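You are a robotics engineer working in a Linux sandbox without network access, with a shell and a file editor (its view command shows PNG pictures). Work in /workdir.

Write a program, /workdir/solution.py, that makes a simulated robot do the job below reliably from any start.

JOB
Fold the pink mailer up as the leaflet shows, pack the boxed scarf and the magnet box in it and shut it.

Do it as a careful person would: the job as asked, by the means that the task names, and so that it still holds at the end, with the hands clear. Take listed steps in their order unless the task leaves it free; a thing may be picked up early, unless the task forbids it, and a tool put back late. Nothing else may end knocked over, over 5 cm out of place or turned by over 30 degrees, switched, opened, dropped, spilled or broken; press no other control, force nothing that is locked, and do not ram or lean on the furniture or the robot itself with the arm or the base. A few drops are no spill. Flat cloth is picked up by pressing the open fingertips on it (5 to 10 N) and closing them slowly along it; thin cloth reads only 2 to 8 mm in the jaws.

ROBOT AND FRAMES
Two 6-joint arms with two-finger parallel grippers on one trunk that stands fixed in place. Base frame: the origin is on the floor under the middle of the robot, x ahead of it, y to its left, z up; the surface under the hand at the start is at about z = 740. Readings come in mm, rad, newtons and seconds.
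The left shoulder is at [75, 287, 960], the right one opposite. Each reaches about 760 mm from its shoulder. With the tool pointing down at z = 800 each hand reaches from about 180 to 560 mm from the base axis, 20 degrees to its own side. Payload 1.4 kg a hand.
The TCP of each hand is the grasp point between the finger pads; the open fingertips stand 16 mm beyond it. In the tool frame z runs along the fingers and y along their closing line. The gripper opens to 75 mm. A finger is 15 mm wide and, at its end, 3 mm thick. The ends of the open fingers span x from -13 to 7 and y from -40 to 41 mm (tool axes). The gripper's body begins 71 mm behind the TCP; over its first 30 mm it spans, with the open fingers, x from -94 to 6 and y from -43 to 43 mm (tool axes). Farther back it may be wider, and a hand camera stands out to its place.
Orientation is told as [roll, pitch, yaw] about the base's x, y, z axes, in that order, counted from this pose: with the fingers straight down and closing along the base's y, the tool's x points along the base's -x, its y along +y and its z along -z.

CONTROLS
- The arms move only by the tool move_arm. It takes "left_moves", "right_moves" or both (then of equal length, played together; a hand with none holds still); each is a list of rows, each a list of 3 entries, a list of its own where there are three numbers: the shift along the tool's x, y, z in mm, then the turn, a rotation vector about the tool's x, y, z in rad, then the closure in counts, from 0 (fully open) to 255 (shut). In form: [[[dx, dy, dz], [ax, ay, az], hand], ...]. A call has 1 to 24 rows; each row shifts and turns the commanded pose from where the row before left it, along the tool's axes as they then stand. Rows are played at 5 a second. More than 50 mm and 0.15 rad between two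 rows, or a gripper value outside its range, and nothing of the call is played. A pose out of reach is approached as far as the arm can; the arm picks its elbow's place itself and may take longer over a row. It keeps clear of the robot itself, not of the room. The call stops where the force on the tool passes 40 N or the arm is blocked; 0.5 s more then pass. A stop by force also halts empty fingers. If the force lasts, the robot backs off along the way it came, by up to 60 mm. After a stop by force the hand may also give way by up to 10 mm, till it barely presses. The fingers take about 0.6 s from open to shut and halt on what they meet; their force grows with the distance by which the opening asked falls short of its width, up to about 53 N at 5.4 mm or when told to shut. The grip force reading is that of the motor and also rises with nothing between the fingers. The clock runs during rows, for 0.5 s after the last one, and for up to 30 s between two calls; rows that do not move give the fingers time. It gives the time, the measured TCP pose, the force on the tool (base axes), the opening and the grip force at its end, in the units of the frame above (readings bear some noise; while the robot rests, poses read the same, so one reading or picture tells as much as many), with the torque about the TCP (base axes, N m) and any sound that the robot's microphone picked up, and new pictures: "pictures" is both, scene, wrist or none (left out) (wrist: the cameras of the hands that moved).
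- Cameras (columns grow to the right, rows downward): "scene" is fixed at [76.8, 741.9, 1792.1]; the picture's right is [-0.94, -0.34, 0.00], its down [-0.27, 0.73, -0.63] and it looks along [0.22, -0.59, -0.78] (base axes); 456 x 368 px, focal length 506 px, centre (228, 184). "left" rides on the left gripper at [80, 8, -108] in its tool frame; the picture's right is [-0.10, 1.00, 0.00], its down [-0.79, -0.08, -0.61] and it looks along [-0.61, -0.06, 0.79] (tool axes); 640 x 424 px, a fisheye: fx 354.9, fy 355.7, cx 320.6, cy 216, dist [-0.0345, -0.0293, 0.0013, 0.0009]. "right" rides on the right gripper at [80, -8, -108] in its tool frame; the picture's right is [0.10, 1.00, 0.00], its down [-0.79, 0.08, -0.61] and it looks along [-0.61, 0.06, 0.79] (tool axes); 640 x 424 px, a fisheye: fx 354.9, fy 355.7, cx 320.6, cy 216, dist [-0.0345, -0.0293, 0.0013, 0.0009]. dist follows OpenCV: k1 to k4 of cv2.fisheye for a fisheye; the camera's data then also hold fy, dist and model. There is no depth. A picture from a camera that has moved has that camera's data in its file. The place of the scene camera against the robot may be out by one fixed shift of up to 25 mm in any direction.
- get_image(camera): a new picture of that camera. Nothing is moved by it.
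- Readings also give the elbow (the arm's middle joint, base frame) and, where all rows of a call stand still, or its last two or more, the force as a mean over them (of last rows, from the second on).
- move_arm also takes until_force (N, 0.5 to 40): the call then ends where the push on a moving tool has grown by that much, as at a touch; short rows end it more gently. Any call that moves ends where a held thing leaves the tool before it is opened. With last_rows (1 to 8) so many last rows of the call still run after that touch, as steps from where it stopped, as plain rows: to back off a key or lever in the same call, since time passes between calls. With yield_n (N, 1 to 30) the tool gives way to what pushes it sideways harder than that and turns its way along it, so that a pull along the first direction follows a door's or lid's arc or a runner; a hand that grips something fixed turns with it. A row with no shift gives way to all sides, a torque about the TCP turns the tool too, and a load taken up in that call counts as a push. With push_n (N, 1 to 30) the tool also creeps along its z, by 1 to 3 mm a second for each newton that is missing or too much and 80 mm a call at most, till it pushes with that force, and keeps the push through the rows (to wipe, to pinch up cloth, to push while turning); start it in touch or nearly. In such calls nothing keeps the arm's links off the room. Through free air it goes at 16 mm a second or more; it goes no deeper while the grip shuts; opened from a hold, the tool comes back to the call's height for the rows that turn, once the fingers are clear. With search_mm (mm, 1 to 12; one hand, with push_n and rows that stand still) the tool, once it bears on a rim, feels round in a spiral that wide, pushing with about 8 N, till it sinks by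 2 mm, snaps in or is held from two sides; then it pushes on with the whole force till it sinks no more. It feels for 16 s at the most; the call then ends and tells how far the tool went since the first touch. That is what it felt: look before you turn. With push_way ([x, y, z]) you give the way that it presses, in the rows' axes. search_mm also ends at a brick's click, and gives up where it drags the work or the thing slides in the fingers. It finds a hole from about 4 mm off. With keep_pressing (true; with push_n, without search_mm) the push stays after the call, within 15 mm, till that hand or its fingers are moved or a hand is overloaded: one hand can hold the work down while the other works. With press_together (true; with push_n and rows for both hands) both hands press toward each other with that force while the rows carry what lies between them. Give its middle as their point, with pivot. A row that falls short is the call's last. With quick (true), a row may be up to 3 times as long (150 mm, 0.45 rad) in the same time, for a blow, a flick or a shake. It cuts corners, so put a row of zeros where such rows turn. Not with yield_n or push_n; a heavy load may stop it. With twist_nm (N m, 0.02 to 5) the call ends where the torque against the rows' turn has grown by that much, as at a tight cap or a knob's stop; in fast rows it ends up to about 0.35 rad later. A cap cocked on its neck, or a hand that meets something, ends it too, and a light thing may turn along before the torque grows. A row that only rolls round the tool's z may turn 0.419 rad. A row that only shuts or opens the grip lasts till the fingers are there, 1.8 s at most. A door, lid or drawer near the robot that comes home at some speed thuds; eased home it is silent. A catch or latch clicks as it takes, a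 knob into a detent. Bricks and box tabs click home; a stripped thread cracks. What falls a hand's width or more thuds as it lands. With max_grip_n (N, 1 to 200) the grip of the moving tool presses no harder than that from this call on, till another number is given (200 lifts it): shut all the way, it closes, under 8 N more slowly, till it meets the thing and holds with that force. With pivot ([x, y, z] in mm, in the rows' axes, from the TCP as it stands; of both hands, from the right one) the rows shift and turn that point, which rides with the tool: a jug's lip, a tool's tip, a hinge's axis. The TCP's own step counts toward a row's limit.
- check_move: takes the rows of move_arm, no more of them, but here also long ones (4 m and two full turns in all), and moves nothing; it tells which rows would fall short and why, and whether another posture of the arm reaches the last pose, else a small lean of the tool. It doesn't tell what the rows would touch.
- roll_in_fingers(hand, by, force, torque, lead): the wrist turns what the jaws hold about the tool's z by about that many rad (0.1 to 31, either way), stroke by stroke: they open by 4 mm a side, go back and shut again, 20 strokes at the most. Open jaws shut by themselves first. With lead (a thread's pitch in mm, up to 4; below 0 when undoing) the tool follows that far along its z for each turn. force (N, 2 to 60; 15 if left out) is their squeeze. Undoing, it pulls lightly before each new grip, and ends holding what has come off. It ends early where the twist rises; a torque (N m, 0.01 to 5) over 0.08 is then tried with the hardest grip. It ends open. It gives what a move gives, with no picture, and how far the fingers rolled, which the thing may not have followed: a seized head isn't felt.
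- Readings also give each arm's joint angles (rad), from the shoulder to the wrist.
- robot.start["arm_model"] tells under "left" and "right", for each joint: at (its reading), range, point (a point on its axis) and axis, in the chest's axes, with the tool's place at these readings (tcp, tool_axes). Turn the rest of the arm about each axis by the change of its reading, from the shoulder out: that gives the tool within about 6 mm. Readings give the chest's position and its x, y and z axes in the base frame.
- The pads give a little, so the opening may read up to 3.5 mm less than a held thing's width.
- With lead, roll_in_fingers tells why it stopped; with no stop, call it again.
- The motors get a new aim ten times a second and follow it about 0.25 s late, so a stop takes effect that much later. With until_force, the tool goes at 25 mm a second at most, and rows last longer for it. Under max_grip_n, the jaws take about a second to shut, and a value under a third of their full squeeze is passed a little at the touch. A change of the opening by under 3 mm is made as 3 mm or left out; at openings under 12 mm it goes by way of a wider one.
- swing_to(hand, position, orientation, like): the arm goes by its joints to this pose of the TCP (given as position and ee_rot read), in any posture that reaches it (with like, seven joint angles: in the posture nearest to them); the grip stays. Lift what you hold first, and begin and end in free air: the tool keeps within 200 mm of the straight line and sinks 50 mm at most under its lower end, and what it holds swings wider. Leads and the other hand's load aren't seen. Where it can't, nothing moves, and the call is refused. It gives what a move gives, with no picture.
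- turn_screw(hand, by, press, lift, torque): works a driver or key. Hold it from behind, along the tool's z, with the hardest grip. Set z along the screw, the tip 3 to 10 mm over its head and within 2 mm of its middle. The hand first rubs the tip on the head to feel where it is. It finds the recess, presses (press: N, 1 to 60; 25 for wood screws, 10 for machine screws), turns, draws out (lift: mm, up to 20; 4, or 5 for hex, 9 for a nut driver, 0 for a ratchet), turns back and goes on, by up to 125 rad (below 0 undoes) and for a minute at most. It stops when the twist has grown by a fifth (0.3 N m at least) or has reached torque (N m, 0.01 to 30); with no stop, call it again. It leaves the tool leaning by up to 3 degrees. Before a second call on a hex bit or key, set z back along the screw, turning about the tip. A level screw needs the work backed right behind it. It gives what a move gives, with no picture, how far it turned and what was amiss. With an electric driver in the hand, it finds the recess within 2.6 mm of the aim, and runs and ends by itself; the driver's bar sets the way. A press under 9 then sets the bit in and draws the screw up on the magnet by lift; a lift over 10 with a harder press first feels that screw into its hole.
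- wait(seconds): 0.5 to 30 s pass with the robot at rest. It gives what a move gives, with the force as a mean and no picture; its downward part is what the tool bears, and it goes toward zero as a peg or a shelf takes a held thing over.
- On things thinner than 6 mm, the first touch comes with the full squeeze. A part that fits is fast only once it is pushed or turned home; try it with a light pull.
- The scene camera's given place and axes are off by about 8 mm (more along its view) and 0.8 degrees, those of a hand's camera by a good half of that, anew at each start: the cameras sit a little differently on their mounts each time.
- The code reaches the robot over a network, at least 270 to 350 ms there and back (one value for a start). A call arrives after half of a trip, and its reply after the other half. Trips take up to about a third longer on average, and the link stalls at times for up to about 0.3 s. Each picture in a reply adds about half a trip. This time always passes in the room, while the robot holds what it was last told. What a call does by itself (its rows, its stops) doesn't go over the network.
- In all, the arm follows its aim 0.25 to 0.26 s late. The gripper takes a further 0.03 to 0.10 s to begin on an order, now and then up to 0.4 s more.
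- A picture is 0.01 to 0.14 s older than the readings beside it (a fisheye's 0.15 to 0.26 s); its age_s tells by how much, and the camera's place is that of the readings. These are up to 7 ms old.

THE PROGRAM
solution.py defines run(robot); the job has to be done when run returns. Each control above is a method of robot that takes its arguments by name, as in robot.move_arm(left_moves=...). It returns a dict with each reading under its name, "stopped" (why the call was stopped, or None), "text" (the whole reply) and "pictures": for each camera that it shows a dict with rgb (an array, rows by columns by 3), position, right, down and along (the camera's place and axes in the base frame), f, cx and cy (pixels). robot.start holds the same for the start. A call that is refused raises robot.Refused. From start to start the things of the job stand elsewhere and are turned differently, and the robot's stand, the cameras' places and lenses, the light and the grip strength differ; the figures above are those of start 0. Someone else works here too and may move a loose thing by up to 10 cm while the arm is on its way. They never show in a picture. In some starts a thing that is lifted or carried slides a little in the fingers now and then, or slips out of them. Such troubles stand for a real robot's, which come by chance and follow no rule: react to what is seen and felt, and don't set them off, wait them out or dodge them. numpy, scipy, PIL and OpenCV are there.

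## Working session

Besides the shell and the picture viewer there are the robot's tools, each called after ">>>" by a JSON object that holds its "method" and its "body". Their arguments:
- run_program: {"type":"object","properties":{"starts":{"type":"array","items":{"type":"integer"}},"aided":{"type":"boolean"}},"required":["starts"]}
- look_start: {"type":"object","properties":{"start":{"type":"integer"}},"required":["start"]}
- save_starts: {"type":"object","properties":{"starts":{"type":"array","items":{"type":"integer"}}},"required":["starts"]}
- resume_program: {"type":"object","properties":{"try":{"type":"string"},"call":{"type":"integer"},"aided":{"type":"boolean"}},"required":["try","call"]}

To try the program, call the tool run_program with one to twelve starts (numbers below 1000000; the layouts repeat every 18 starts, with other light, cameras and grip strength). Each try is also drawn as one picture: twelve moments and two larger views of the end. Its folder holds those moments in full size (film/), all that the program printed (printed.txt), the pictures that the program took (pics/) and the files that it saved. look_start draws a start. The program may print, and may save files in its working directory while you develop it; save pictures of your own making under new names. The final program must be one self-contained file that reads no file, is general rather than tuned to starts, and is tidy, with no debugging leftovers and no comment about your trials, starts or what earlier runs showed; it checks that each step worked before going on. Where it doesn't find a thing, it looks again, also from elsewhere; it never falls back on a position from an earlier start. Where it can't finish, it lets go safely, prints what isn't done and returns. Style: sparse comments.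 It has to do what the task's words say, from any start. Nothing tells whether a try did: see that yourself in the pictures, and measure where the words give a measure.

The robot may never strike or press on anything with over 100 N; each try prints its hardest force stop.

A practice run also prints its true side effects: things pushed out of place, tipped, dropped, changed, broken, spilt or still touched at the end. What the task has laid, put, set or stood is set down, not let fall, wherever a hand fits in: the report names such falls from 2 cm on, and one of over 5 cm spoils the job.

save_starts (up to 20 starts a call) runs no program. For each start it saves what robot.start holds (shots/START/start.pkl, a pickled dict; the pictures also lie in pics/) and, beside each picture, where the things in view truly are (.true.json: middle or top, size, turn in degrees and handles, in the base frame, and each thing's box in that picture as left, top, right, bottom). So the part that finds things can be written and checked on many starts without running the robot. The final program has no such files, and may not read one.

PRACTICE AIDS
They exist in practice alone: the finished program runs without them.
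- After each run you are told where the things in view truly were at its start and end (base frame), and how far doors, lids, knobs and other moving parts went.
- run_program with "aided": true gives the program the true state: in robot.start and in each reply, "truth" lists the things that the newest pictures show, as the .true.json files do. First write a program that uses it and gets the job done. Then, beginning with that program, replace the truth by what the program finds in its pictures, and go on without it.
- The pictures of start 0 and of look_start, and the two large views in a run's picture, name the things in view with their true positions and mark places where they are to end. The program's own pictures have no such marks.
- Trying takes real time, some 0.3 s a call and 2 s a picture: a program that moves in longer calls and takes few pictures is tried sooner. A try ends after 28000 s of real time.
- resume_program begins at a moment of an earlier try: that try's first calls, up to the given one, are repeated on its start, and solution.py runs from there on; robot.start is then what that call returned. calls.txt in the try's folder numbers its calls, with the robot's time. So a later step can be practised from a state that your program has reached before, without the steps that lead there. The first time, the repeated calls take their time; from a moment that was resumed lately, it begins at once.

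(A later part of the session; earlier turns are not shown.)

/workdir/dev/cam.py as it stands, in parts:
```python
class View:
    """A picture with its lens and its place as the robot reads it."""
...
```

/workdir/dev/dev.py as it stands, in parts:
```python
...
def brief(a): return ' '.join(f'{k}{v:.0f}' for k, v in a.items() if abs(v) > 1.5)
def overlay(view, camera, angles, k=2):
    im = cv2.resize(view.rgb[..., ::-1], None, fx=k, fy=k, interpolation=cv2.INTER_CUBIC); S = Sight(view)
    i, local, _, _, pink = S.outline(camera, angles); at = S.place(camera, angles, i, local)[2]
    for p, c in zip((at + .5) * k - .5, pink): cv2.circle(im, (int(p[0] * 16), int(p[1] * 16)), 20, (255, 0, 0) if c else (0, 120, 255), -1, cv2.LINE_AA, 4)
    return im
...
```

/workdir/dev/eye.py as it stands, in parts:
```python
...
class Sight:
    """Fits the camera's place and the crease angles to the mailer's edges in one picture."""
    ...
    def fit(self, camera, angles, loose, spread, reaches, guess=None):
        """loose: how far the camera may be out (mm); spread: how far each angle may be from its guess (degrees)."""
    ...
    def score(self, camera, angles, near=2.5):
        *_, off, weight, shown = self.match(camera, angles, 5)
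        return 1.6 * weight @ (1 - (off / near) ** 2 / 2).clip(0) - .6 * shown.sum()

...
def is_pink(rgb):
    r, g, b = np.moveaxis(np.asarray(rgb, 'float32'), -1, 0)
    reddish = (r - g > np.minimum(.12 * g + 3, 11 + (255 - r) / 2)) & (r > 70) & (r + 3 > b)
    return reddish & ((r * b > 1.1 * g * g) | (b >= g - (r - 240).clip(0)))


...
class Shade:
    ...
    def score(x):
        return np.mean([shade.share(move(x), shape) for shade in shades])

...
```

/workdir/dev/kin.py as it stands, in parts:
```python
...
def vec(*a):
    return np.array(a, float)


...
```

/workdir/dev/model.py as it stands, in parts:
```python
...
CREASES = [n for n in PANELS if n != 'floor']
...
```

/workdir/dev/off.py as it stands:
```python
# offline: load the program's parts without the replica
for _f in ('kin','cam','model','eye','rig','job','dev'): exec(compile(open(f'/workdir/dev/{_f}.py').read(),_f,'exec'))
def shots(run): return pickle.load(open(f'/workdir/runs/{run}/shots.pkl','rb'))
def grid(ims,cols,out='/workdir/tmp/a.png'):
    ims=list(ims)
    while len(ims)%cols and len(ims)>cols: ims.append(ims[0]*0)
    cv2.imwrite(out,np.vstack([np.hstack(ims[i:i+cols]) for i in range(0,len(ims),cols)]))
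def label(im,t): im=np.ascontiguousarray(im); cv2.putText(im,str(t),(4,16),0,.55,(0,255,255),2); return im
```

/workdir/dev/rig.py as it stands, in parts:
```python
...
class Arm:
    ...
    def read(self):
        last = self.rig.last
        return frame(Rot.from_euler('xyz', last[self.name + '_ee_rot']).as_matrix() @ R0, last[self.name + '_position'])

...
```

```bash
cd /workdir; grep -E "RAISED|GAVE" runs/044_*/out.txt | cut -c1-200; cut -c1-200 runs/044_start39/out.txt
```

```text
runs/044_start32/out.txt:=== RAISED Trouble('the boxed scarf is nowhere to be seen') ['pack_scarf', 'pack', 'pick', 'search']
runs/044_start32/out.txt:=== RAISED Trouble('the boxed scarf is nowhere to be seen') ['pack_scarf', 'pack', 'pick', 'search']
runs/044_start32/out.txt:=== RAISED Trouble('the boxed scarf is nowhere to be seen') ['pack_scarf', 'pack', 'pick', 'search']
runs/044_start32/out.txt:=== GAVE UP pack the boxed scarf
runs/044_start36/out.txt:=== RAISED Trouble('a side wall did not latch') ['first_side', 'fold_side']
runs/044_start36/out.txt:=== RAISED Trouble('a side wall would not rise') ['first_side', 'fold_side', 'raise_side']
runs/044_start36/out.txt:=== RAISED Trouble('the right arm does not reach [132. 168. 140.]') ['first_side', 'fold_side', 'raise_side', 'fold_ears', 'nudge', 'go', 'go', 'route', 'within_reach']
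runs/044_start36/out.txt:=== GAVE UP roll up one side
runs/044_start39/out.txt:=== RAISED Trouble('the mailer is not where it was') ['survey', 'calibrate', 'calibrate', 'see']
runs/044_start39/out.txt:=== GAVE UP find the mailer
runs/044_start41/out.txt:=== RAISED Trouble('a side wall did not latch') ['first_side', 'fold_side']
runs/044_start41/out.txt:=== RAISED Trouble('a side wall would not rise') ['first_side', 'fold_side', 'raise_side']
runs/044_start41/out.txt:=== RAISED Trouble('the right arm does not reach [170. 168. 104.]') ['first_side', 'fold_side', 'raise_side', 'fold_ears', 'nudge', 'go', 'go', 'route', 'within_reach']
runs/044_start41/out.txt:=== GAVE UP roll up one side
runs/044_start48/out.txt:=== RAISED error("OpenCV(4.12.0) /io/opencv/modules/imgproc/src/imgwarp.cpp:1703: error: (-215:Assertion failed) !_map1.empty() in function 'remap'\n") ['pack_magnets', 'pack'
locate [150.   -1.5] -7 M [431.0, 20.0] 0 tilt 0
   ! 4 left hand out of reach, approached as far as the arm can: row 7 (row 7: the arm would meet the robot's body; short by 6.0 mm and 0.0 rad)
   ! 4 right hand out of reach, approached as far as the arm can: row 7 (row 7: the arm would meet the robot's body; short by 31.0 mm and 0.052 rad)
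   ! 7 left hand out of reach, approached as far as the arm can: row 1 (row 1: the arm would meet the robot's body; short by 16.0 mm and 0.035 rad)
   ! 7 right hand out of reach, approached as far as the arm can: row 1 (row 1: the arm would meet the robot's body; short by 29.0 mm and 0.07 rad)
 10 l look 0/7 NOTFOUND tip [ -7.4 119.4 130.6] moved [0. 0. 0.]  M [431.0, 20.0] 0 tilt 0 est [150.  -2.] -7
=== RAISED Trouble('the mailer is not where it was') ['survey', 'calibrate', 'calibrate', 'see']
Trying to find the mailer: the mailer is not where it was
=== WITHDRAW 10  M [431.0, 20.0] 0 tilt 0
   ! 14 right hand out of reach, approached as far as the arm can: row 3 (row 3: the arm would meet the robot's body; short by 3.0 mm and 0.017 rad)
   ! 16 left hand out of reach, approached as far as the arm can: row 3 (row 3: the arm would meet the robot's body; short by 17.0 mm and 0.087 rad)
   ! 17 left hand out of reach, approached as far as the arm can: row 1 (row 1: the arm would meet the robot's body; short by 15.0 mm and 0.087 rad)
 18 l look 0/9 NOTFOUND tip [-27.3 165.1 142.9] moved [0. 0. 0.]  M [431.0, 20.0] 0 tilt 0 est [150.  -2.] -7
   ! 19 left hand out of reach, approached as far as the arm can: row 1 (row 1: the arm would meet the robot's body; short by 18.0 mm and 0.087 rad)
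 20 l look 0/7 NOTFOUND tip [-27.5 165.2 142.8] moved [0. 0. 0.]  M [431.0, 20.0] 0 tilt 0 est [150.  -2.] -7
locate [-112.7 -223.3] -31 M [431.0, 20.0] 0 tilt 0
   ! 24 left hand out of reach, approached as far as the arm can: row 7 (row 7: the arm would meet the robot's body; short by 11.0 mm and 0.017 rad)
 25 l look 0/0 NOTFOUND tip [-39.6 281.8 169.5] moved [0. 0. 0.]  M [431.0, 20.0] 0 tilt 0 est [-113. -223.] -31
Trying to find the mailer: the mailer is not to be seen
=== WITHDRAW 25  M [431.0, 20.0] 0 tilt 0
   ! 29 left hand out of reach, approached as far as the arm can: row 1 (row 1: the arm would meet the robot's body; short by 16.0 mm and 0.105 rad)
   ! 30 right hand out of reach, approached as far as the arm can: row 1 (row 1: the arm would meet the robot's body; short by 4.0 mm and 0.0 rad)
   ! 31 right hand out of reach, approached as far as the arm can: row 8 (row 8: the arm would meet the robot's body; short by 14.0 mm and 0.035 rad)
   ! 32 left hand out of reach, approached as far as the arm can: row 1 (row 1: the arm would meet the robot's body; short by 25.0 mm and 0.052 rad)
 33 l look 0/21 NOTFOUND tip [-41.5 284.9 187.9] moved [0. 0. 0.]  M [431.0, 20.0] 0 tilt 0 est [-113. -223.] -31
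   ! 34 left hand out of reach, approached as far as the arm can: row 1 (row 1: the arm would meet the robot's body; short by 19.0 mm and 0.105 rad)
 35 l look 0/21 NOTFOUND tip [-41.6 284.9 188.1] moved [0. 0. 0.]  M [431.0, 20.0] 0 tilt 0 est [-113. -223.] -31
locate [-251.2   34.6] 3 M [431.0, 20.0] 0 tilt 0
Trying to find the mailer: the left arm does not reach [-70. 150. 190.]
=== WITHDRAW 38  M [431.0, 20.0] 0 tilt 0
   ! 44 right hand out of reach, approached as far as the arm can: row 15 (row 15: the arm would meet the robot's body; short by 4.0 mm and 0.0 rad)
=== GAVE UP find the mailer
```

```bash
cd /workdir && ls runs/044_start39/pics | head -12; python - <<'EOF'
exec(open('/workdir/dev/off.py').read())
ims=[]
for f in sorted(glob.glob('/workdir/runs/044_start39/pics/*.png'))[:6]:
    im=cv2.imread(f); m=is_pink(im[...,::-1]); o=im.copy(); o[m]=(0,255,0)
    if len(ims)<6: ims+= [label(cv2.resize(im,(480,318)),f[-14:]),cv2.resize(o,(480,318))]
grid(ims[::2]+ims[1::2],3)
EOF
```

```text
000_left.json
000_left.png
000_right.json
000_right.png
000_scene.json
000_scene.png
001_scene.json
001_scene.png
002_left.json
002_left.png
003_right.json
003_right.png
```

View /workdir/tmp/a.png

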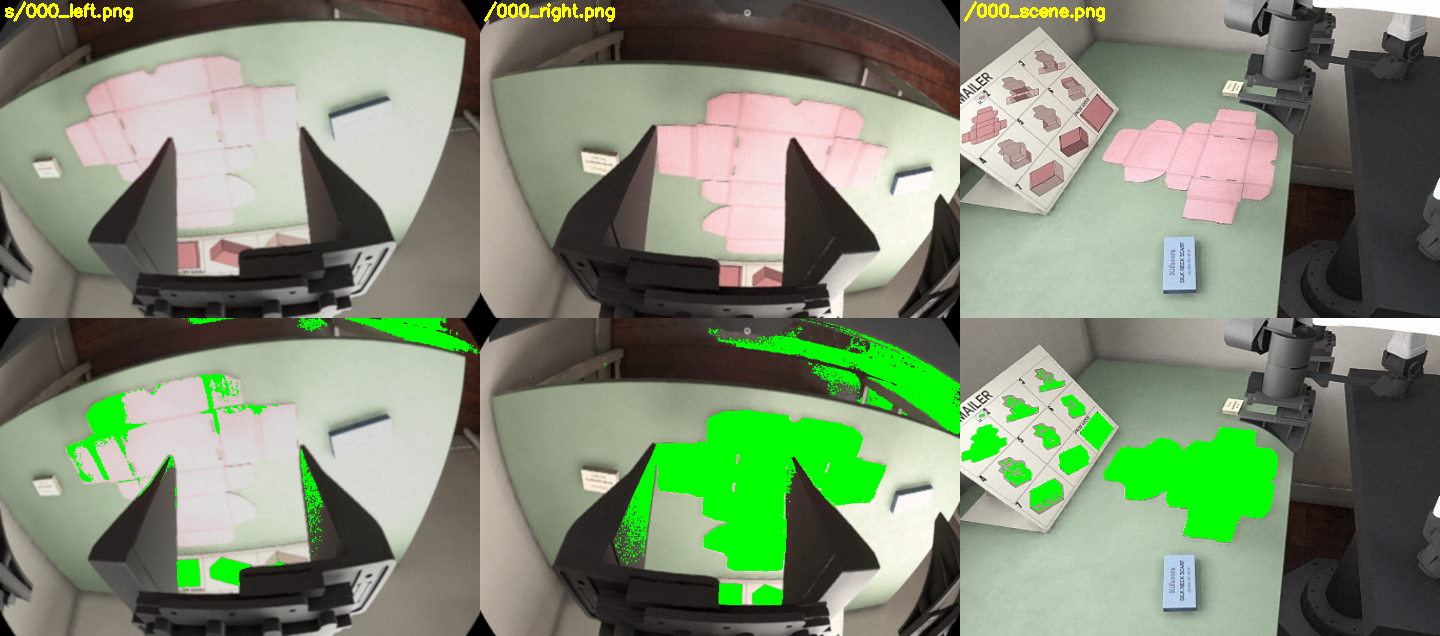

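```bash
cd /workdir && cat tmp/v.sh; W=150 sh tmp/v.sh 044_start36 first_ears | head -64
```

```text
# v.sh run from to
sed -n "/=== $2/,/=== ${3:-zzz}/p" runs/$1/out.txt | sed 's/\.0\b//g; s/ tilt 0//; s/ moved \[[^]]*\]//; s/ est .*//; s/wing[LR]-[0-9]* //; s/  */ /g; s/\[ /[/g; s/fear/f/g; s/bear/b/g; s/outer/o/g; s/inner/i/g; s/top/t/g; s/front/F/; s/back/B/; s/, /,/g' | cut -c1-${W:-190}
=== first_ears call 178 t 348 fL94 fR-19 bR-15 F74 bL91 B71
 180 l look 204/218 tip [-14.1 51.8 18. ] fL94 fR-19 bR-15 F74 bL91 B71 M [424,-95] -1
 186 r look 294/343 WRONG fL95/85 tip [-2.4 190.9 120.5] fL85 fR-19 bR-15 F74 bL91 B71 M [424,-95] -1
 188 r nudged tip [-59.5 73.8 44.1] o 0 g 0 F [-5.3,1.5,2] fL81 fR12 bR-15 F91 bL91 B71 M [424,-95] -1
 191 r look 352/405 WRONG fL96/81 fR-19/2 tip [0.7 190.2 122.6] fL81 fR2 bR-15 F91 bL91 B71 M [424,-95] -1
 193 r look 141/191 WRONG fL96/80 fR-17/2 tip [-93.5 143.7 31.2] fL80 fR2 bR-15 F91 bL91 B71 M [424,-95] -1
 197 r look 141/184 WRONG fL96/80 tip [-26.8 106.5 19. ] fL80 fR62 bR-15 F91 bL91 B71 M [425,-96] -1
 203 r swept tip [-43. 57.5 21.3] o 0 g 0 F [0.8,-0.3,-3.8] fL80 fR169 bR-15 F91 bL91 B71 M [425,-96] -1
 207 r look 327/418 WRONG fL94/80 F97/80 fR109/100 tip [-1.1 182.4 124.2] fL80 fR100 bR-15 front80 bL91 B71 M [425,-96] -1
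 209 r nudged tip [44.3 112.2 123.3] o 0 g 0 F [8.8,-0.7,-0.2] fL80 fR100 bR-15 F80 bL91 B92 lid5 wingR8 M [425,-96] -1
 212 r look 331/438 WRONG fL93/80 F95/80 fR110/100 tip [-2.6 183.9 123.1] fL80 fR100 bR-15 front80 bL91 B89 M [425,-96] -1
 214 r look 117/124 WRONG fL93/80 F95/80 tip [84.5 147.5 36.6] fL80 fR100 bR-15 front80 bL91 B89 M [425,-96] -1
 218 r look 104/132 WRONG fL93/80 fR107/100 F94/80 tip [28.6 105. 24.6] fL80 fR100 bR61 front80 bL91 B92 M [425,-97] -1
 223 r swept tip [43.3 56.5 26.8] o 0 g 0 F [-0.5,-2.4,2.5] fL80 fR100 bR154 F80 bL91 B69 M [425,-97] -1
 227 r look 288/364 WRONG fL94/80 F91/80 fR109/100 tip [8.1 187.5 115.2] fL80 fR100 bR91 front80 bL91 B69 M [426,-97] -1
 229 r nudged tip [50.5 114.6 116.1] o 0 g 0 F [8.2,-0.7,0.1] fL80 fR100 bR91 F80 bL91 B92 lid2 wingR5 M [426,-97] -1
 232 r look 277/338 WRONG fL98/80 F88/80 tip [6.2 188. 117.2] fL80 fR100 bR91 front80 bL91 B89 M [426,-97] -1
 234 r look 139/168 WRONG fL98/80 F88/80 tip [6.9 204.6 29.4] fL80 fR100 bR91 front80 bL91 B89 M [426,-97] -1
 239 r down tip [0.1 196.1 6.2] o 55.9 g 0 F [2.5,0,5.9] fL80 fR100 bR91 F80 bL91 B89 M [426,-98] -1
 240 r preloaded tip [0.4 184.8 3.3] o 56.5 g 3 F [-3.8,-6.4,7] fL80 fR100 bR91 F80 bL91 B89 M [426,-98] -1
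 242 r pried tip [2. 146.3 83.5] o 56.1 g 0 F [-0.4,-3.4,-3.3] fL80 tR34 iR14 oR18 fR100 bR91 F80 bL91 B89 M [426,-98] -1
 244 r look 168/207 WRONG fL100/80 tip [-2.9 202.9 90.2] fL80 tR12 oR18 fR100 bR91 F80 bL91 B89 M [426,-98] -1
 246 r look 271/306 WRONG fL100/80 bL96/91 tip [-7.7 229.6 20.1] fL80 tR12 oR2 fR100 bR91 F80 bL91 B89 M [427,-98] -1
 249 r roll tip [-15.6 100.8 74.7] o 64.5 g 1 F [3.2,-1.7,-0.1] fL80 tR34 iR7 oR86 fR100 bR91 F80 bL91 B89 M [428,-97] 0
 250 r look 206/231 WRONG fL100/80 tip [-20.3 106.7 72.9] fL80 tR34 iR7 oR86 fR100 bR91 F80 bL91 B89 M [428,-97] 0
 251 r roll tip [-10.8 76. 13.1] o 28.2 g 1 F [-0.7,-0.3,4.2] fL80 tR68 iR92 oR90 fR92 bR91 F80 bL91 B89 M [429,-97] 0
 252 r roll tip [-9.3 83.7 19.7] o 11.4 g 2 F [2.8,1.1,-6] fL80 tR63 iR114 oR90 fR90 bR90 F81 bL91 B89 M [429,-97] 0
 253 r pinched tip [-8.9 85.3 19.9] o 8.6 g 35 F [-1.6,-1.9,0] fL80 tR64 iR116 oR90 fR90 bR90 F81 bL91 B89 M [429,-97] 0
 254 r slid 12 tip [-9.4 84.7 18.1] o 8.6 g 34 F [3.3,1.2,5.6] fL80 tR64 iR116 oR90 fR90 bR90 F81 bL91 B89 M [429,-97] 0
 255 r slid 20 tip [-9.4 84.7 17. ] o 8.6 g 35 F [2.4,1,10.1] fL80 tR64 iR116 oR90 fR90 bR90 F81 bL91 B89 M [429,-97] 0
 256 r slid 26 tip [-9.2 85.3 15.5] o 8.6 g 35 F [-4.6,-1.1,23.4] fL80 tR65 iR115 oR90 fR90 bR90 F81 bL91 B89 M [429,-97] 0
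 261 r look 142/148 WRONG fL103/80 iR60/68 tR48/38 tip [-28.1 81. 81.6] fL80 tR38 iR68 oR52 fR89 bR90 F81 bL91 B89 M [429,-97] 0
 265 r roll tip [-10.6 74.9 12.9] o 29.7 g 0 F [-3.7,-1.1,2] fL80 tR58 iR102 oR89 fR89 bR91 F82 bL91 B89 M [429,-98] 0
 266 r roll tip [-7.8 82.9 22.5] o 11.4 g 1 F [-0.2,0.6,-4.2] fL80 tR62 iR115 oR90 fR90 bR90 F82 bL91 B89 M [430,-98] 0
 267 r pinched tip [-8. 83.8 22.5] o 8.8 g 15 F [4.3,1.6,-1.1] fL80 tR63 iR117 oR90 fR90 bR90 F82 bL91 B89 M [430,-98] 0
 268 r slid 12 tip [-8.3 84.9 19.3] o 8.8 g 15 F [0.9,0.5,8.1] fL80 tR67 iR113 oR90 fR90 bR90 F82 bL91 B89 M [430,-98] 0
 269 r slid 20 tip [-7.3 84.7 16. ] o 9 g 15 F [-1.1,0.6,13] fL80 tR68 iR112 oR90 fR90 bR90 F82 bL91 B89 M [430,-98] 0
 270 r slid 26 tip [-5.9 84.9 9.4] o 9 g 17 F [-6.3,-0.5,23.6] fL80 tR69 iR111 oR90 fR90 bR90 F82 bL91 B89 M [430,-98] 0
 275 r look 144/150 WRONG fL104/80 iR61/69 tR48/38 tip [-27.9 81.6 83.3] fL80 tR38 iR69 oR51 fR88 bR89 F82 bL91 B89 M [430,-98] 0
 279 r roll tip [-9.6 75.7 14. ] o 29.7 g 0 F [-4.5,-0.9,2] fL80 tR58 iR103 oR89 fR89 bR90 F82 bL91 B89 M [430,-98] 0
 280 r roll tip [-7.8 82.7 22.6] o 13.9 g 0 F [1.6,1.3,-3.9] fL80 tR61 iR114 oR90 fR90 bR90 F82 bL91 B89 M [430,-98] 0
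 281 r pinched tip [-7.9 83.1 22.8] o 8.8 g 14 F [-2.3,-0.5,0.8] fL80 tR62 iR118 oR90 fR90 bR90 F82 bL91 B89 M [430,-98] 0
 282 r slid 12 tip [-7.7 85.3 19.4] o 9 g 15 F [0.9,2.1,7.7] fL79 tR69 iR111 oR90 fR90 bR90 F82 bL91 B89 M [430,-98] 0
 283 r slid 20 tip [-6.8 85.2 15.4] o 9 g 15 F [-0.6,0.5,11.8] fL79 tR70 iR110 oR90 fR90 bR90 F82 bL91 B89 M [431,-99] 0
 284 r slid 26 tip [-5.5 85.3 8.1] o 9.5 g 16 F [-5.1,-0.7,23] fL79 tR72 iR109 oR90 fR90 bR90 F82 bL91 B89 M [431,-99] 0
 289 r look 118/134 WRONG fL104/79 tR78/70 iR102/109 tip [-29.2 82.4 85.6] fL79 tR70 iR109 oR90 fR90 bR90 F82 bL91 B89 M [431,-99] 0
 293 r ridge 5 tip [-25.8 80.4 67.6] o 1.3 g 0 F [-1.1,0.1,11.1] fL79 tR69 iR110 oR90 fR90 bR90 F82 bL91 B89 M [431,-99] 0
 294 r ridge 11 tip [-25.5 81. 67.7] o 1.3 g 0 F [1.4,0.6,12.5] fL79 tR69 iR110 oR90 fR90 bR90 F82 bL91 B89 M [431,-99] 0
 295 r ridge 17 tip [-26.1 80.6 66.6] o 1.3 g 0 F [0,-1.3,19.6] fL78 tR69 iR110 oR90 fR90 bR90 F82 bL91 B89 M [431,-99] 0
 296 r ridge 22 tip [-26.3 80.8 66.1] o 1.3 g 0 F [-2.4,-1.4,23.2] fL78 tR69 iR110 oR90 fR90 bR90 F82 bL91 B89 M [431,-99] 0
 299 r roll tip [-11.5 77.6 10.4] o 29.7 g 0 F [-3.7,-1.2,1.7] fL78 tR58 iR105 oR89 fR89 bR90 F82 bL91 B89 M [431,-99] 0
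 300 r roll tip [-7.7 82.6 19.7] o 13.2 g 0 F [3.5,1.7,-0.5] fL78 tR60 iR116 oR90 fR90 bR90 F82 bL91 B89 M [431,-99] 0
 301 r pinched tip [-7.9 84. 19.5] o 8.6 g 32 F [2.4,1.8,-0.6] fL78 tR61 iR118 oR90 fR90 bR90 F82 bL91 B89 M [431,-99] 0
 302 r slid 12 tip [-8.1 85.3 18.7] o 8.6 g 31 F [5.9,3.4,4.1] fL77 tR62 iR118 oR90 fR90 bR90 F82 bL91 B89 M [431,-99] 0
 303 r slid 20 tip [-8.2 85.2 17.2] o 8.8 g 32 F [-0.3,1.6,13.6] fL77 tR63 iR117 oR90 fR90 bR90 F82 bL91 B89 M [431,-99] 0
 304 r slid 26 tip [-8.4 85.4 15.3] o 8.8 g 32 F [-6.3,0.1,26.6] fL76 tR64 iR116 oR90 fR90 bR90 F82 bL91 B89 M [432,-99] 0
 309 r look 156/170 WRONG fL104/76 iR62/70 tR49/38 tip [-27.4 81.8 81.5] fL76 tR38 iR70 oR52 fR88 bR90 F82 bL91 B89 M [432,-99] 0
 312 r roll tip [-10.8 75.7 13.6] o 29.7 g 0 F [-4.6,-1.1,2.6] fL76 tR57 iR103 oR89 fR89 bR90 F82 bL91 B89 M [432,-100] 0
 313 r roll tip [-7.4 82.7 21.7] o 12.8 g 1 F [0.5,0.8,-5] fL76 tR60 iR115 oR90 fR90 bR90 F82 bL91 B89 M [432,-100] 0
 314 r pinched tip [-8. 83.5 21.9] o 8.6 g 28 F [5.6,3.1,0.5] fL76 tR61 iR118 oR90 fR90 bR90 F82 bL91 B89 M [432,-100] 0
 315 r slid 12 tip [-8.1 85.5 20.7] o 8.6 g 28 F [4.8,2.7,2.8] fL76 tR62 iR118 oR90 fR90 bR90 F82 bL91 B89 M [432,-100] 0
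 316 r slid 20 tip [-8. 85.4 19.3] o 8.6 g 28 F [-1.4,2.3,12.8] fL76 tR63 iR117 oR90 fR90 bR90 F82 bL91 B89 M [432,-100] 0
 317 r slid 26 tip [-8.3 85.8 17.6] o 8.8 g 28 F [-7.8,0.2,26.8] fL76 tR65 iR115 oR90 fR90 bR90 F82 bL91 B89 M [432,-100] 0
 322 r look 142/150 WRONG fL105/76 iR61/71 tR49/38 tip [-27.3 80.9 82.5] fL76 tR38 iR71 oR52 fR89 bR90 F82 bL91 B89 M [432,-100] 0
```

```bash
cd /workdir && W=150 sh tmp/v.sh 044_start41 first_ears | head -50
```

```text
=== first_ears call 195 t 385 fR-25 F78 bR-14 fL98 B72 bL89 wingL2
 197 l look 224/244 tip [-16.1 54.3 24.8] fR-25 F79 bR-14 fL94 B72 bL89 wingL2 M [397,-37] 5
 202 r look 316/358 WRONG fL95/87 tip [-9.2 197.1 122.1] fR-25 F79 bR-14 fL87 B72 bL89 wingL2 M [397,-37] 5
 204 r look 148/171 WRONG fL95/87 tip [-97.3 144.6 24.4] fR-25 F79 bR-14 fL87 B72 bL89 wingL2 M [397,-37] 5
 208 r look 144/159 WRONG fL95/86 tip [-25.5 104.7 16.9] fR64 F91 bR-14 fL86 B72 bL89 wingL2 M [397,-37] 5
 214 r swept tip [-44.2 56.3 21.7] o 0 g 41 F [5.4,0.8,-3.7] fR162 F79 bR-14 fL86 B72 bL89 wingL2 M [398,-38] 5
 218 r look 316/396 WRONG fL97/86 F98/77 fR111/96 tip [-3.9 182.6 125.2] fR96 front77 bR-14 fL86 B72 bL89 wingL2 M [398,-38] 5
 220 r nudged tip [41.6 112.1 121.7] o 0 g 40 F [8.5,-0.5,-1.1] fR96 F77 bR-14 fL86 B92 wingR9 bL89 wingL2 lid5 M [398,-38] 4
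 223 r look 302/364 WRONG fL97/86 F97/77 tip [-5.7 183.2 121.5] fR96 front77 bR-14 fL86 B89 bL89 wingL2 M [398,-38] 4
 225 r look 130/141 WRONG fL97/86 F97/77 tip [82. 149.4 33.8] fR96 front77 bR-14 fL86 B89 bL89 wingL2 M [398,-38] 4
 229 r look 110/137 WRONG fL97/86 F96/77 fR105/96 tip [32.7 104.5 21.2] fR96 front77 bR59 fL86 B92 bL89 wingL2 M [398,-38] 4
 234 r swept tip [44.5 56.4 27.3] o 0 g 40 F [-0.4,-1.2,3.9] fR96 F77 bR159 fL86 B70 bL89 wingL2 M [399,-38] 4
 238 r look 328/434 WRONG fL95/85 F92/77 fR106/96 tip [6.3 186.7 116.3] fR96 front77 bR94 fL85 B70 bL89 wingL2 M [399,-39] 4
 240 r nudged tip [48.2 116.8 117.2] o 0 g 41 F [7.9,-0.1,-0.3] fR96 F77 bR94 fL85 B92 wingR5 bL89 wingL2 lid2 M [399,-39] 4
 243 r look 302/371 WRONG fL95/85 F89/77 tip [5.6 189.2 115.8] fR96 front77 bR94 fL85 B89 bL89 wingL2 M [399,-39] 4
 245 r look 160/198 WRONG fL95/85 F89/77 tip [6.7 206. 29.4] fR96 front77 bR94 fL85 B89 bL89 wingL2 M [399,-39] 4
 250 r down tip [0. 196.3 6. ] o 56 g 0 F [3.7,1.5,1.4] fR96 F77 bR94 fL85 B89 bL89 wingL2 M [400,-39] 4
 251 r preloaded tip [0.1 184.6 3.3] o 56.8 g 3 F [-5.3,-8.4,3.2] fR96 F77 bR94 fL85 B89 bL89 wingL2 M [400,-39] 4
 253 r pried tip [4.1 139. 83.7] o 56 g 0 F [1.1,-0.7,-4] fR96 F77 bR94 fL85 B89 bL89 wingL2 M [400,-39] 4
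 255 r look 207/254 WRONG fL91/85 tip [-0. 202.1 93.2] fR96 F77 bR94 fL85 B89 bL89 wingL2 M [400,-39] 4
 257 r look 166/198 WRONG fL91/85 tip [-0.8 202.8 28.5] fR96 F77 bR94 fL85 B89 bL89 wingL2 M [400,-39] 4
 261 r down tip [0.8 195.1 5.8] o 56 g 0 F [2.8,-0.3,4.1] fR96 F77 bR94 fL85 B89 bL89 wingL2 M [400,-39] 4
 262 r preloaded tip [1.1 184.1 2.9] o 56.8 g 3 F [-4.2,-9.8,2.7] fR96 F77 bR94 fL85 B89 bL89 wingL2 M [400,-39] 4
 264 r pried tip [2.6 142.8 82.3] o 56.4 g 1 F [0.4,-2.8,-4] fR96 F77 oR15 tR41 iR15 bR94 fL85 B89 bL89 wingL2 M [400,-39] 4
 266 r look 202/238 WRONG wingL-6/2 tip [-2.1 201.3 93.1] fR96 F77 oR15 tR16 bR94 fL84 B89 bL89 wingL2 M [400,-39] 4
 268 r look 274/308 WRONG bL96/89 tip [-11.8 229.8 19. ] fR96 F77 tR16 bR94 fL84 B89 bL89 wingL2 M [401,-40] 4
 271 r roll tip [-15. 103.1 74.4] o 64.4 g 0 F [-2.8,-2,2.3] fR96 F77 oR85 tR35 iR6 bR94 fL84 B89 bL89 wingL2 M [403,-38] 5
 272 r look 178/210 tip [-17.6 108.5 73.3] fR96 F77 oR85 tR35 iR6 bR94 fL84 B89 bL89 wingL2 M [403,-38] 5
 273 r roll tip [-4.6 76.3 14. ] o 30 g 1 F [-1.4,-0.7,2.5] fR89 F78 oR89 tR56 iR103 bR92 fL84 B88 bL89 wingL2 M [403,-38] 5
 ! 274 stped in row 9 (right hand): the held thing left the tool; the commanded pose is now the measured one
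 276 r roll tip [-5.8 84.1 18.9] o 12 g 4 F [1.6,-0.7,-2.7] fR90 F80 oR90 tR55 iR121 bR90 fL68 B88 bL89 wingL2 M [403,-39] 5
 277 r pinched tip [-5.7 85.5 18.6] o 8.4 g 34 F [0.8,-0.6,0.3] fR90 F80 oR90 tR58 iR122 bR90 fL67 B88 bL89 wingL2 M [403,-39] 5
 278 r slid 12 tip [-6.4 84.8 17.7] o 8.4 g 34 F [2.8,0.9,6.2] fR90 F80 oR90 tR59 iR120 bR90 fL66 B88 bL89 wingL2 M [403,-39] 5
 279 r slid 20 tip [-5.8 85.8 16.5] o 8.4 g 34 F [0.2,-0.3,13.8] fR90 F80 oR90 tR60 iR120 bR90 fL65 B88 bL89 wingL2 M [403,-39] 5
 280 r slid 26 tip [-5.9 86.2 14.8] o 8.4 g 34 F [-6,-2.6,27.4] fR90 F80 oR90 tR60 iR119 bR90 fL65 B88 bL89 wingL2 M [403,-39] 5
 285 r look 137/144 WRONG iR61/72 fL84/65 tR48/35 tip [-27.3 78.2 79.1] fR89 F80 oR52 tR35 iR72 bR90 fL65 B88 bL89 wingL2 M [403,-39] 5
 288 r roll tip [-8.6 75.3 11.5] o 30.8 g 0 F [0.6,0.7,1.6] fR89 F80 oR89 tR51 iR108 bR90 fL65 B88 bL89 wingL2 M [403,-39] 5
 289 r roll tip [-8.5 81.5 20. ] o 13.2 g 1 F [3.7,1.5,-5.4] fR90 F80 oR90 tR55 iR119 bR90 fL65 B88 bL89 wingL2 M [403,-39] 5
 290 r pinched tip [-8.8 83.2 20. ] o 8.8 g 17 F [4.2,3.2,-4.4] fR90 F80 oR90 tR59 iR120 bR90 fL64 B88 bL89 wingL2 M [403,-39] 5
 291 r slid 12 tip [-8.9 84.5 17.3] o 8.8 g 18 F [0.1,0.3,11.5] fR90 F80 oR90 tR60 iR119 bR90 fL64 B88 bL89 wingL2 M [403,-39] 5
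 292 r slid 20 tip [-8.5 85.1 14.8] o 8.8 g 19 F [-1.1,-0.4,15.2] fR90 F81 oR90 tR61 iR119 bR90 fL64 B88 bL89 wingL2 M [404,-39] 5
 293 r slid 26 tip [-7.1 85.3 8. ] o 8.8 g 20 F [-5,-2.9,22.6] fR90 F81 oR90 tR63 iR117 bR90 fL64 B88 bL89 wingL2 M [404,-39] 5
 298 r look 145/152 WRONG fL85/64 iR61/72 tR48/35 tip [-28.5 77.5 83. ] fR89 F81 oR52 tR35 iR72 bR90 fL64 B88 bL89 wingL2 M [404,-39] 5
 302 r roll tip [-7.1 73.6 11.5] o 30.4 g 0 F [-3.8,-1.9,2.5] fR89 F81 oR89 tR52 iR106 bR91 fL63 B88 bL89 wingL2 M [404,-39] 5
 303 r roll tip [-5.7 82.3 19.8] o 12 g 0 F [0.3,2.1,-5.7] fR90 F81 oR90 tR56 iR119 bR90 fL63 B88 bL89 wingL2 M [404,-39] 5
 304 r pinched tip [-5.6 83.3 19.8] o 8.4 g 32 F [-2.4,0.3,0] fR90 F81 oR90 tR58 iR121 bR90 fL63 B88 bL89 wingL2 M [404,-39] 5
 305 r slid 12 tip [-6.4 85.1 18.1] o 8.4 g 32 F [-0.2,2.4,8.9] fR90 F81 oR90 tR60 iR120 bR90 fL62 B88 bL89 wingL2 M [404,-39] 5
 306 r slid 20 tip [-6.2 85.2 17.3] o 8.4 g 32 F [0.2,2.3,12.1] fR90 F81 oR90 tR61 iR119 bR90 fL62 B88 bL89 wingL2 M [404,-40] 5
 307 r slid 26 tip [-6.8 85.6 15.1] o 8.4 g 32 F [-6.9,-1.8,27.6] fR90 F81 oR90 tR62 iR118 bR90 fL62 B88 bL89 wingL2 M [404,-40] 5
 312 r look 146/146 WRONG fL86/62 iR61/72 tR48/35 tip [-28.6 77.9 82.8] fR89 F81 oR52 tR35 iR72 bR90 fL62 B88 bL89 wingL2 M [404,-40] 5
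```

```bash
cd /workdir && python - <<'EOF'
exec(open('/workdir/dev/off.py').read())
ims=[]
for run,n in (('044_start36',207),('044_start41',218),('044_start41',243)):
    z=[z for z in shots(run) if z['n']==n][0]; v=View(z['pic'])
    T=vec(*[z['truth'].get(c,0) for c in CREASES]); S=Sight(v)
    f=S.fit(z['fit']['camera'],T,5,np.full(16,.01),(8,5,3))
    print(run,n,'prior',brief(z['prior']),'| spread',brief(z['spread']),'| fit',brief(dict(zip(CREASES,z['fit']['angles']))),round(S.score(z['fit']['camera'],z['fit']['angles'],1.5)),'| true',brief(z['truth']),round(S.score(f['camera'],T,1.5)))
    ims+=[overlay(v,z['fit']['camera'],z['fit']['angles'],3)[:640,600:1500],overlay(v,f['camera'],T,3)[:640,600:1500]]
grid([cv2.resize(i,None,fx=.75,fy=.75,interpolation=cv2.INTER_AREA) for i in ims],2)
EOF
```

```text
044_start36 207 prior front79 back71 fearL96 bearL93 wingL2 fearR70 bearR-15 topR3 innerR2 | spread front10 back2 lid2 tuck5 fearL5 bearL5 outerL3 topL4 innerL4 wingL6 fearR27 bearR2 topR4 innerR4 wingR7 | fit front97 back72 tuck-2 fearL94 bearL91 wingL2 fearR109 bearR-15 220 | true fearL80 fearR100 bearR-15 front80 bearL91 back71 237
044_start41 218 prior front79 back71 fearL95 bearL91 fearR70 bearR-15 topR2 wingR2 | spread front10 back2 lid2 tuck5 fearL5 bearL4 outerL3 topL4 innerL4 wingL6 fearR27 bearR2 topR4 innerR4 wingR6 | fit front98 back72 fearL97 bearL89 wingL2 fearR111 bearR-13 wingR2 228 | true fearR96 front77 bearR-14 fearL86 back72 bearL89 wingL2 235
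044_start41 243 prior front92 back83 lid2 fearL95 bearL93 fearR106 bearR95 wingR2 | spread front2 back9 lid2 tuck3 fearL7 bearL3 outerL3 topL4 innerL4 wingL2 fearR3 bearR2 outerR2 topR4 innerR4 wingR4 | fit front89 back88 lid2 fearL95 bearL93 fearR107 bearR95 220 | true fearR96 front77 bearR94 fearL85 back89 bearL89 wingL2 224
```

View /workdir/tmp/a.png

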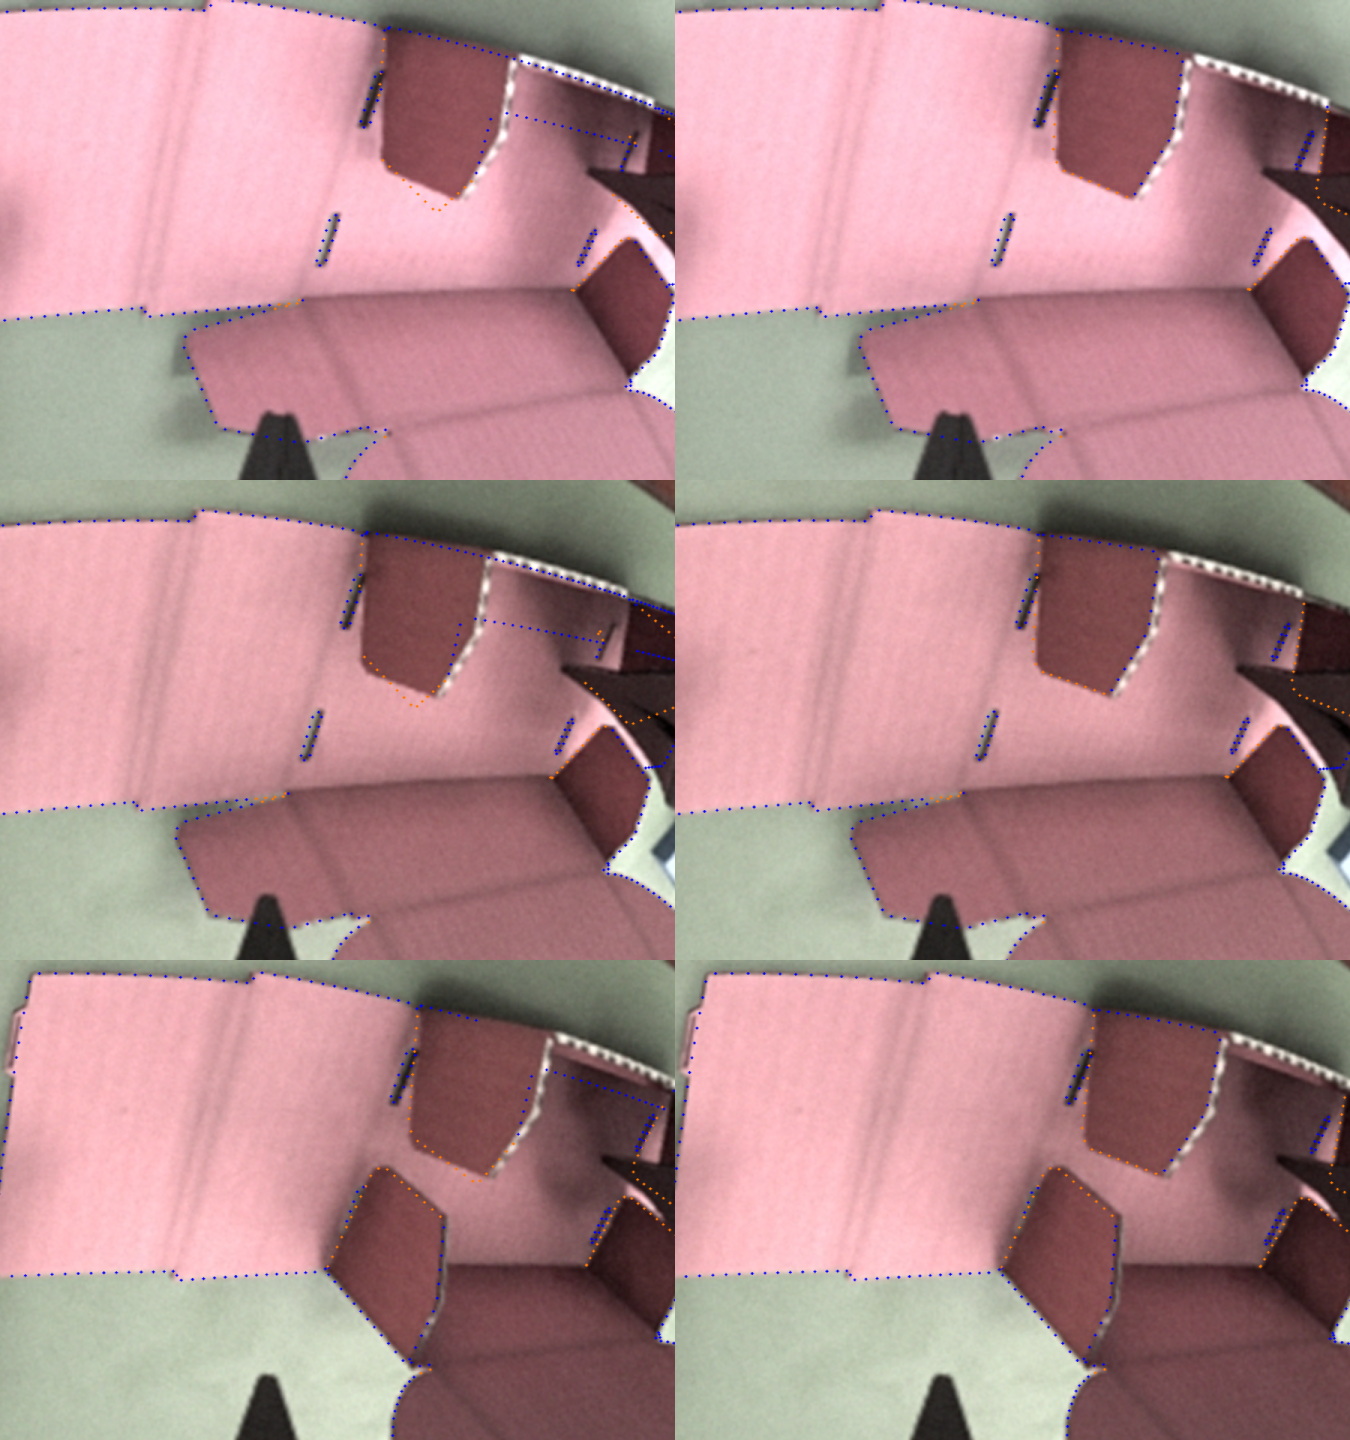

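```bash
cd /workdir && W=140 sh tmp/v.sh 044_start36 "RAISED Trouble('a side wall did" | grep -v "^$" | head -42 | sed 's/ F \[[^]]*\]//'; echo;  W=140 sh tmp/v.sh 044_start41 "RAISED Trouble('a side wall did" | head -24| sed 's/ F \[[^]]*\]//'
```

```text
=== RAISED Trouble('a side wall did not latch') ['first_side','fold_side']
Trying to roll up one side: a side wall did not latch
=== WITHDRAW 325 fL76 tR39 iR75 oR50 fR89 bR89 F82 bL91 B89 M [432,-100] 0
 335 l gap 2.8 2.8 RESYNC
 336 l look 262/302 WRONG tR50/38 iR61/70 tip [9.3 188.4 120.5] fL76 tR38 iR70 oR51 fR89 bR89 F82 bL90 B88 M [428,-97] 0
 339 r look 240/260 WRONG tR48/38 iR60/70 tip [1.9 194.1 122. ] fL76 tR38 iR70 oR51 fR89 bR89 F82 bL90 B88 M [428,-97] 0
 342 l look 133/166 WRONG tR48/38 tip [-19. 49.8 21.4] fL76 tR38 iR70 oR51 fR89 bR89 F82 bL90 B88 M [428,-97] 0
 348 r look 193/233 WRONG tR46/38 iR62/70 tip [-0. 191.4 120.4] fL76 tR38 iR70 oR51 fR89 bR89 F82 bL90 B88 M [428,-97] 0
 350 r nudged tip [-58.7 74.3 44.7] o 0 g 41 fL76 tR40 iR71 oR51 fR89 bR89 F89 bL90 B88 M [429,-98] 1
 353 r look 224/276 WRONG tR46/38 iR63/71 tip [-1.2 190.9 121.8] fL76 tR38 iR71 oR51 fR89 bR89 F89 bL90 B88 M [429,-98] 0
 355 r look 213/228 WRONG tR49/38 tip [-16.3 231.9 16.4] fL76 tR38 iR71 oR51 fR89 bR89 F89 bL90 B88 M [429,-98] 0
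 358 r roll tip [-14.7 99.4 74.3] o 64.2 g 0 fL76 tR38 iR71 oR51 fR89 bR89 F89 bL90 B88 M [429,-98] 0
 359 r look 172/232 WRONG iR6/71 tR69/38 tip [-15.5 103.4 73.1] fL76 tR38 iR71 oR51 fR89 bR89 F89 bL90 B88 M [429,-98] 0
 362 r look 174/268 WRONG iR2/71 tip [8.4 181.9 119.9] fL76 tR38 iR71 oR51 fR89 bR89 F89 bL90 B88 M [429,-98] 0
 364 r look 48/156 NOTFOUND WRONG oR20/51 iR2/71 tip [-74.5 157.9 30.3] fL76 tR38 iR71 oR51 fR89 bR89 F89 bL90 B88 M [429,-99] 0
 368 r look 43/112 NOTFOUND WRONG fL77/71 oR20/71 iR2/70 tip [-22.1 99.7 21.6] fL71 tR38 iR70 oR71 fR89 bR89 F90 bL90 B87 M [437,-98] 4
 370 r swept tip [-15.7 86.8 8.6] o 0 g 39 fL71 tR38 iR70 oR90 fR90 bR90 F90 bL90 B87 M [437,-97] 4
 374 r look 240/316 WRONG fL78/71 iR2/70 tip [-8. 188.9 115.9] fL71 tR38 iR70 oR52 fR90 bR90 F89 bL90 B86 M [436,-98] 4
 376 r look 76/139 WRONG fL78/71 tR45/38 iR3/70 tip [-76.3 160.5 30.1] fL71 tR38 iR70 oR52 fR90 bR90 F89 bL90 B86 M [436,-98] 4
 379 r look 10/149 NOTFOUND WRONG fL78/66 oR52/72 tR45/38 F86/91 iR3/70 tip [-22.7 100.9 23. ] fL66 tR38 iR70 oR72 fR90 bR90 front91 bL90 B8
 385 r swept tip [-56.7 70.7 14. ] o 0 g 38 fL76 tR37 iR70 oR90 fR90 bR90 F87 bL90 B83 M [429,-84] -4
 389 r look 180/242 WRONG tL-5/-0 iR1/70 fR84/90 tip [26. 181.9 124.8] fL76 tR37 iR70 oR52 fR90 bR90 F87 bL90 B83 M [429,-84] -4
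 391 r look 91/162 WRONG tL-5/-0 iR-1/70 tip [-90.2 147.6 40.1] fL76 tR37 iR70 oR52 fR90 bR90 F87 bL90 B83 M [430,-85] -4
 395 r look 50/121 NOTFOUND WRONG oR52/79 iR-1/70 tL-5/-0 tip [-24.1 101.7 25.4] fL76 tR37 iR70 oR79 fR90 bR90 F87 bL90 B83 M [435,-86] -1
 401 r swept tip [-52.4 74.2 13.7] o 0 g 38 fL76 tR37 iR69 oR90 fR91 bR90 F84 bL90 B82 M [424,-75] -14
 405 r look 198/254 WRONG fL81/76 iR0/69 fR80/91 tip [34. 179.6 124.2] fL76 tR37 iR69 oR52 fR91 bR91 F84 bL90 B82 M [425,-75] -13
 407 r look 78/160 WRONG fL81/76 fR83/91 iR-1/69 tip [-78.2 149.3 41.9] fL76 tR37 iR69 oR52 fR91 bR91 F84 bL90 B82 M [425,-75] -13
 411 r look 54/130 NOTFOUND WRONG fR83/91 oR52/76 fL81/76 iR-1/69 tip [-21.9 102.4 26.3] fL76 tR37 iR69 oR76 fR91 bR91 F84 bL90 B81 M [428,-
 417 r swept tip [-48.8 77.2 12.3] o 0 g 39 fL76 tR37 iR69 oR92 fR103 bR100 F82 bL90 B80 M [423,-69] -20
 421 r look 166/231 WRONG F76/82 fR81/100 iR1/69 tip [16.3 178.5 134.8] fL76 tR37 iR69 oR53 fR100 bR91 front82 bL90 B80 M [423,-69] -20
 423 r look 83/166 WRONG tR30/37 iR-2/69 tip [-65.7 154.6 43.4] fL76 tR37 iR69 oR53 fR100 bR91 F82 bL90 B80 M [423,-70] -20
 427 r look 50/116 NOTFOUND WRONG oR54/75 tR30/37 iR-2/69 tip [-27.2 101. 24.7] fL76 tR37 iR69 oR75 fR100 bR91 F82 bL90 B79 M [425,-71] -18
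 433 r swept tip [-51.1 77.3 14. ] o 0 g 39 fL76 tR37 iR69 oR94 fR118 bR105 F81 bL90 B76 M [422,-66] -25
 437 r look 166/210 WRONG fR88/100 iR-0/69 tip [25. 171.9 136.7] fL76 tR37 iR69 oR54 fR100 bR91 F81 bL90 B76 M [422,-67] -24
 439 r nudged tip [50.9 95.2 133.3] o 0 g 38 fL76 tR37 iR69 oR54 fR100 bR91 F81 bL90 B92 lid6 M [422,-67] -24
 442 r look 141/189 WRONG iR-0/69 tip [7.8 174.7 132.2] fL76 tR37 iR69 oR54 fR100 bR91 F81 bL90 B89 M [422,-68] -24
 444 r nudged tip [-68.2 59.2 57. ] o 0 g 39 fL76 tR37 iR69 oR54 fR100 bR91 F81 bL90 B89 M [423,-68] -24
 447 r look 166/234 WRONG F97/81 iR-0/69 tip [7.3 176.2 130.7] fL76 tR37 iR69 oR54 fR100 bR91 front81 bL90 B89 M [423,-68] -24
 ! 448 right hand out of reach,approached as far as the arm can: row 8 (row 8: the arm would meet the robot's body; short by 4 mm and 0.07 r
 449 r look 170/220 WRONG F97/81 iR-0/69 tip [-19.7 220.2 50.7] fL76 tR37 iR69 oR54 fR100 bR91 front81 bL90 B89 M [423,-69] -24
 ! 450 stped in row 2 (right hand): the force on the tool passed its limit at 44 N (the readings are from after the st) (hand on the robot's
 ! 453 stped in row 1 (right hand): the arm was blocked (hand on the robot's body); the commanded pose is now the measured one

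=== RAISED Trouble('a side wall did not latch') ['first_side','fold_side']
Trying to roll up one side: a side wall did not latch
=== WITHDRAW 344 fR89 F81 oR46 tR36 iR76 bR90 fL61 B88 bL89 wingL2 M [406,-41] 5
 354 l gap 3.4 8 RESYNC
 356 l look 300/372 WRONG tR59/35 oR42/49 tip [15.6 182.9 122.4] fR89 F78 oR49 tR35 iR72 bR90 fL79 B86 bL89 wingL2 M [397,-34] 4
 359 r look 224/254 WRONG tR47/35 iR61/72 tip [-15.9 188.8 121.6] fR89 F78 oR49 tR35 iR72 bR90 fL79 B86 bL89 wingL2 M [397,-34] 4
 360 r gap 1.3 11 RESYNC
 362 l look 148/174 WRONG tR45/35 iR62/72 tip [-16.5 58.7 24.8] fR89 F78 oR49 tR35 iR72 bR90 fL79 B86 bL89 wingL2 M [397,-34] 4
 367 r gap 2.8 3.7 RESYNC
 368 r look 184/214 WRONG tR45/35 iR62/72 tip [-0. 199.2 120. ] fR89 F78 oR49 tR35 iR72 bR90 fL79 B86 bL89 wingL2 M [397,-35] 4
 370 r nudged tip [-58.2 69.6 45.2] o 0 g 46 fR89 F91 oR48 tR38 iR76 bR90 fL79 B86 bL89 wingL2 M [399,-35] 5
 373 r look 260/284 WRONG tR45/35 iR63/72 tip [-3.7 188.5 121.7] fR89 F91 oR48 tR35 iR72 bR90 fL79 B86 bL89 wingL2 M [399,-35] 5
 375 r look 231/238 WRONG bL95/89 tR47/35 tip [-17.4 230.5 14.5] fR89 F91 oR48 tR35 iR72 bR90 fL79 B86 bL89 wingL2 M [399,-35] 5
 378 r roll tip [-12. 101.1 76.7] o 64 g 0 fR89 F91 oR48 tR35 iR72 bR90 fL79 B86 bL89 wingL2 M [399,-35] 5
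 379 r look 172/232 WRONG iR9/72 tR80/35 bL94/89 oR61/48 tip [-11.7 102.5 76.9] fR89 F91 oR48 tR35 iR72 bR90 fL79 B86 bL89 wingL2 M [399,-35
 382 r look 202/242 WRONG tR50/35 iR3/72 tip [5.5 188.1 118.4] fR89 F91 oR48 tR35 iR72 bR90 fL79 B86 bL89 wingL2 M [399,-35] 5
 384 r look 182/215 WRONG tR71/35 tip [-14.4 231.8 14.3] fR89 F91 oR48 tR35 iR72 bR90 fL79 B86 bL89 wingL2 M [399,-36] 5
 386 r roll tip [-11.9 101.4 77.1] o 64 g 0 fR89 F91 oR48 tR35 iR72 bR90 fL79 B86 bL89 wingL2 M [400,-36] 5
 387 r look 169/226 WRONG iR9/72 tR80/35 oR61/48 tip [-11. 105. 76.8] fR89 F91 oR48 tR35 iR72 bR90 fL79 B86 bL89 wingL2 M [400,-36] 5
 390 r look 213/272 WRONG bL94/89 tR47/35 iR2/72 tip [3.8 187.6 119.5] fR89 F91 oR48 tR35 iR72 bR90 fL79 B86 bL89 wingL2 M [400,-36] 5
 392 r look 196/246 WRONG bL95/89 tR52/35 iL6/-0 tip [-15.6 231.9 14.7] fR89 F91 oR48 tR35 iR72 bR90 fL79 B86 bL89 wingL2 M [400,-36] 5
 395 r roll tip [-11.8 101.5 76.8] o 64 g 0 fR89 F91 oR48 tR35 iR72 bR90 fL79 B86 bL89 wingL2 M [400,-36] 5
 396 r look 172/234 WRONG iR10/72 tR80/35 bL95/89 oR61/48 tip [-11.9 103.1 76.8] fR89 F91 oR48 tR35 iR72 bR90 fL79 B86 bL89 wingL2 M [400,-3
 399 r look 224/338 WRONG iR2/72 iL6/-0 tip [5.7 186.9 119.7] fR89 F91 oR48 tR35 iR72 bR90 fL79 B86 bL89 wingL2 M [400,-36] 5
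```

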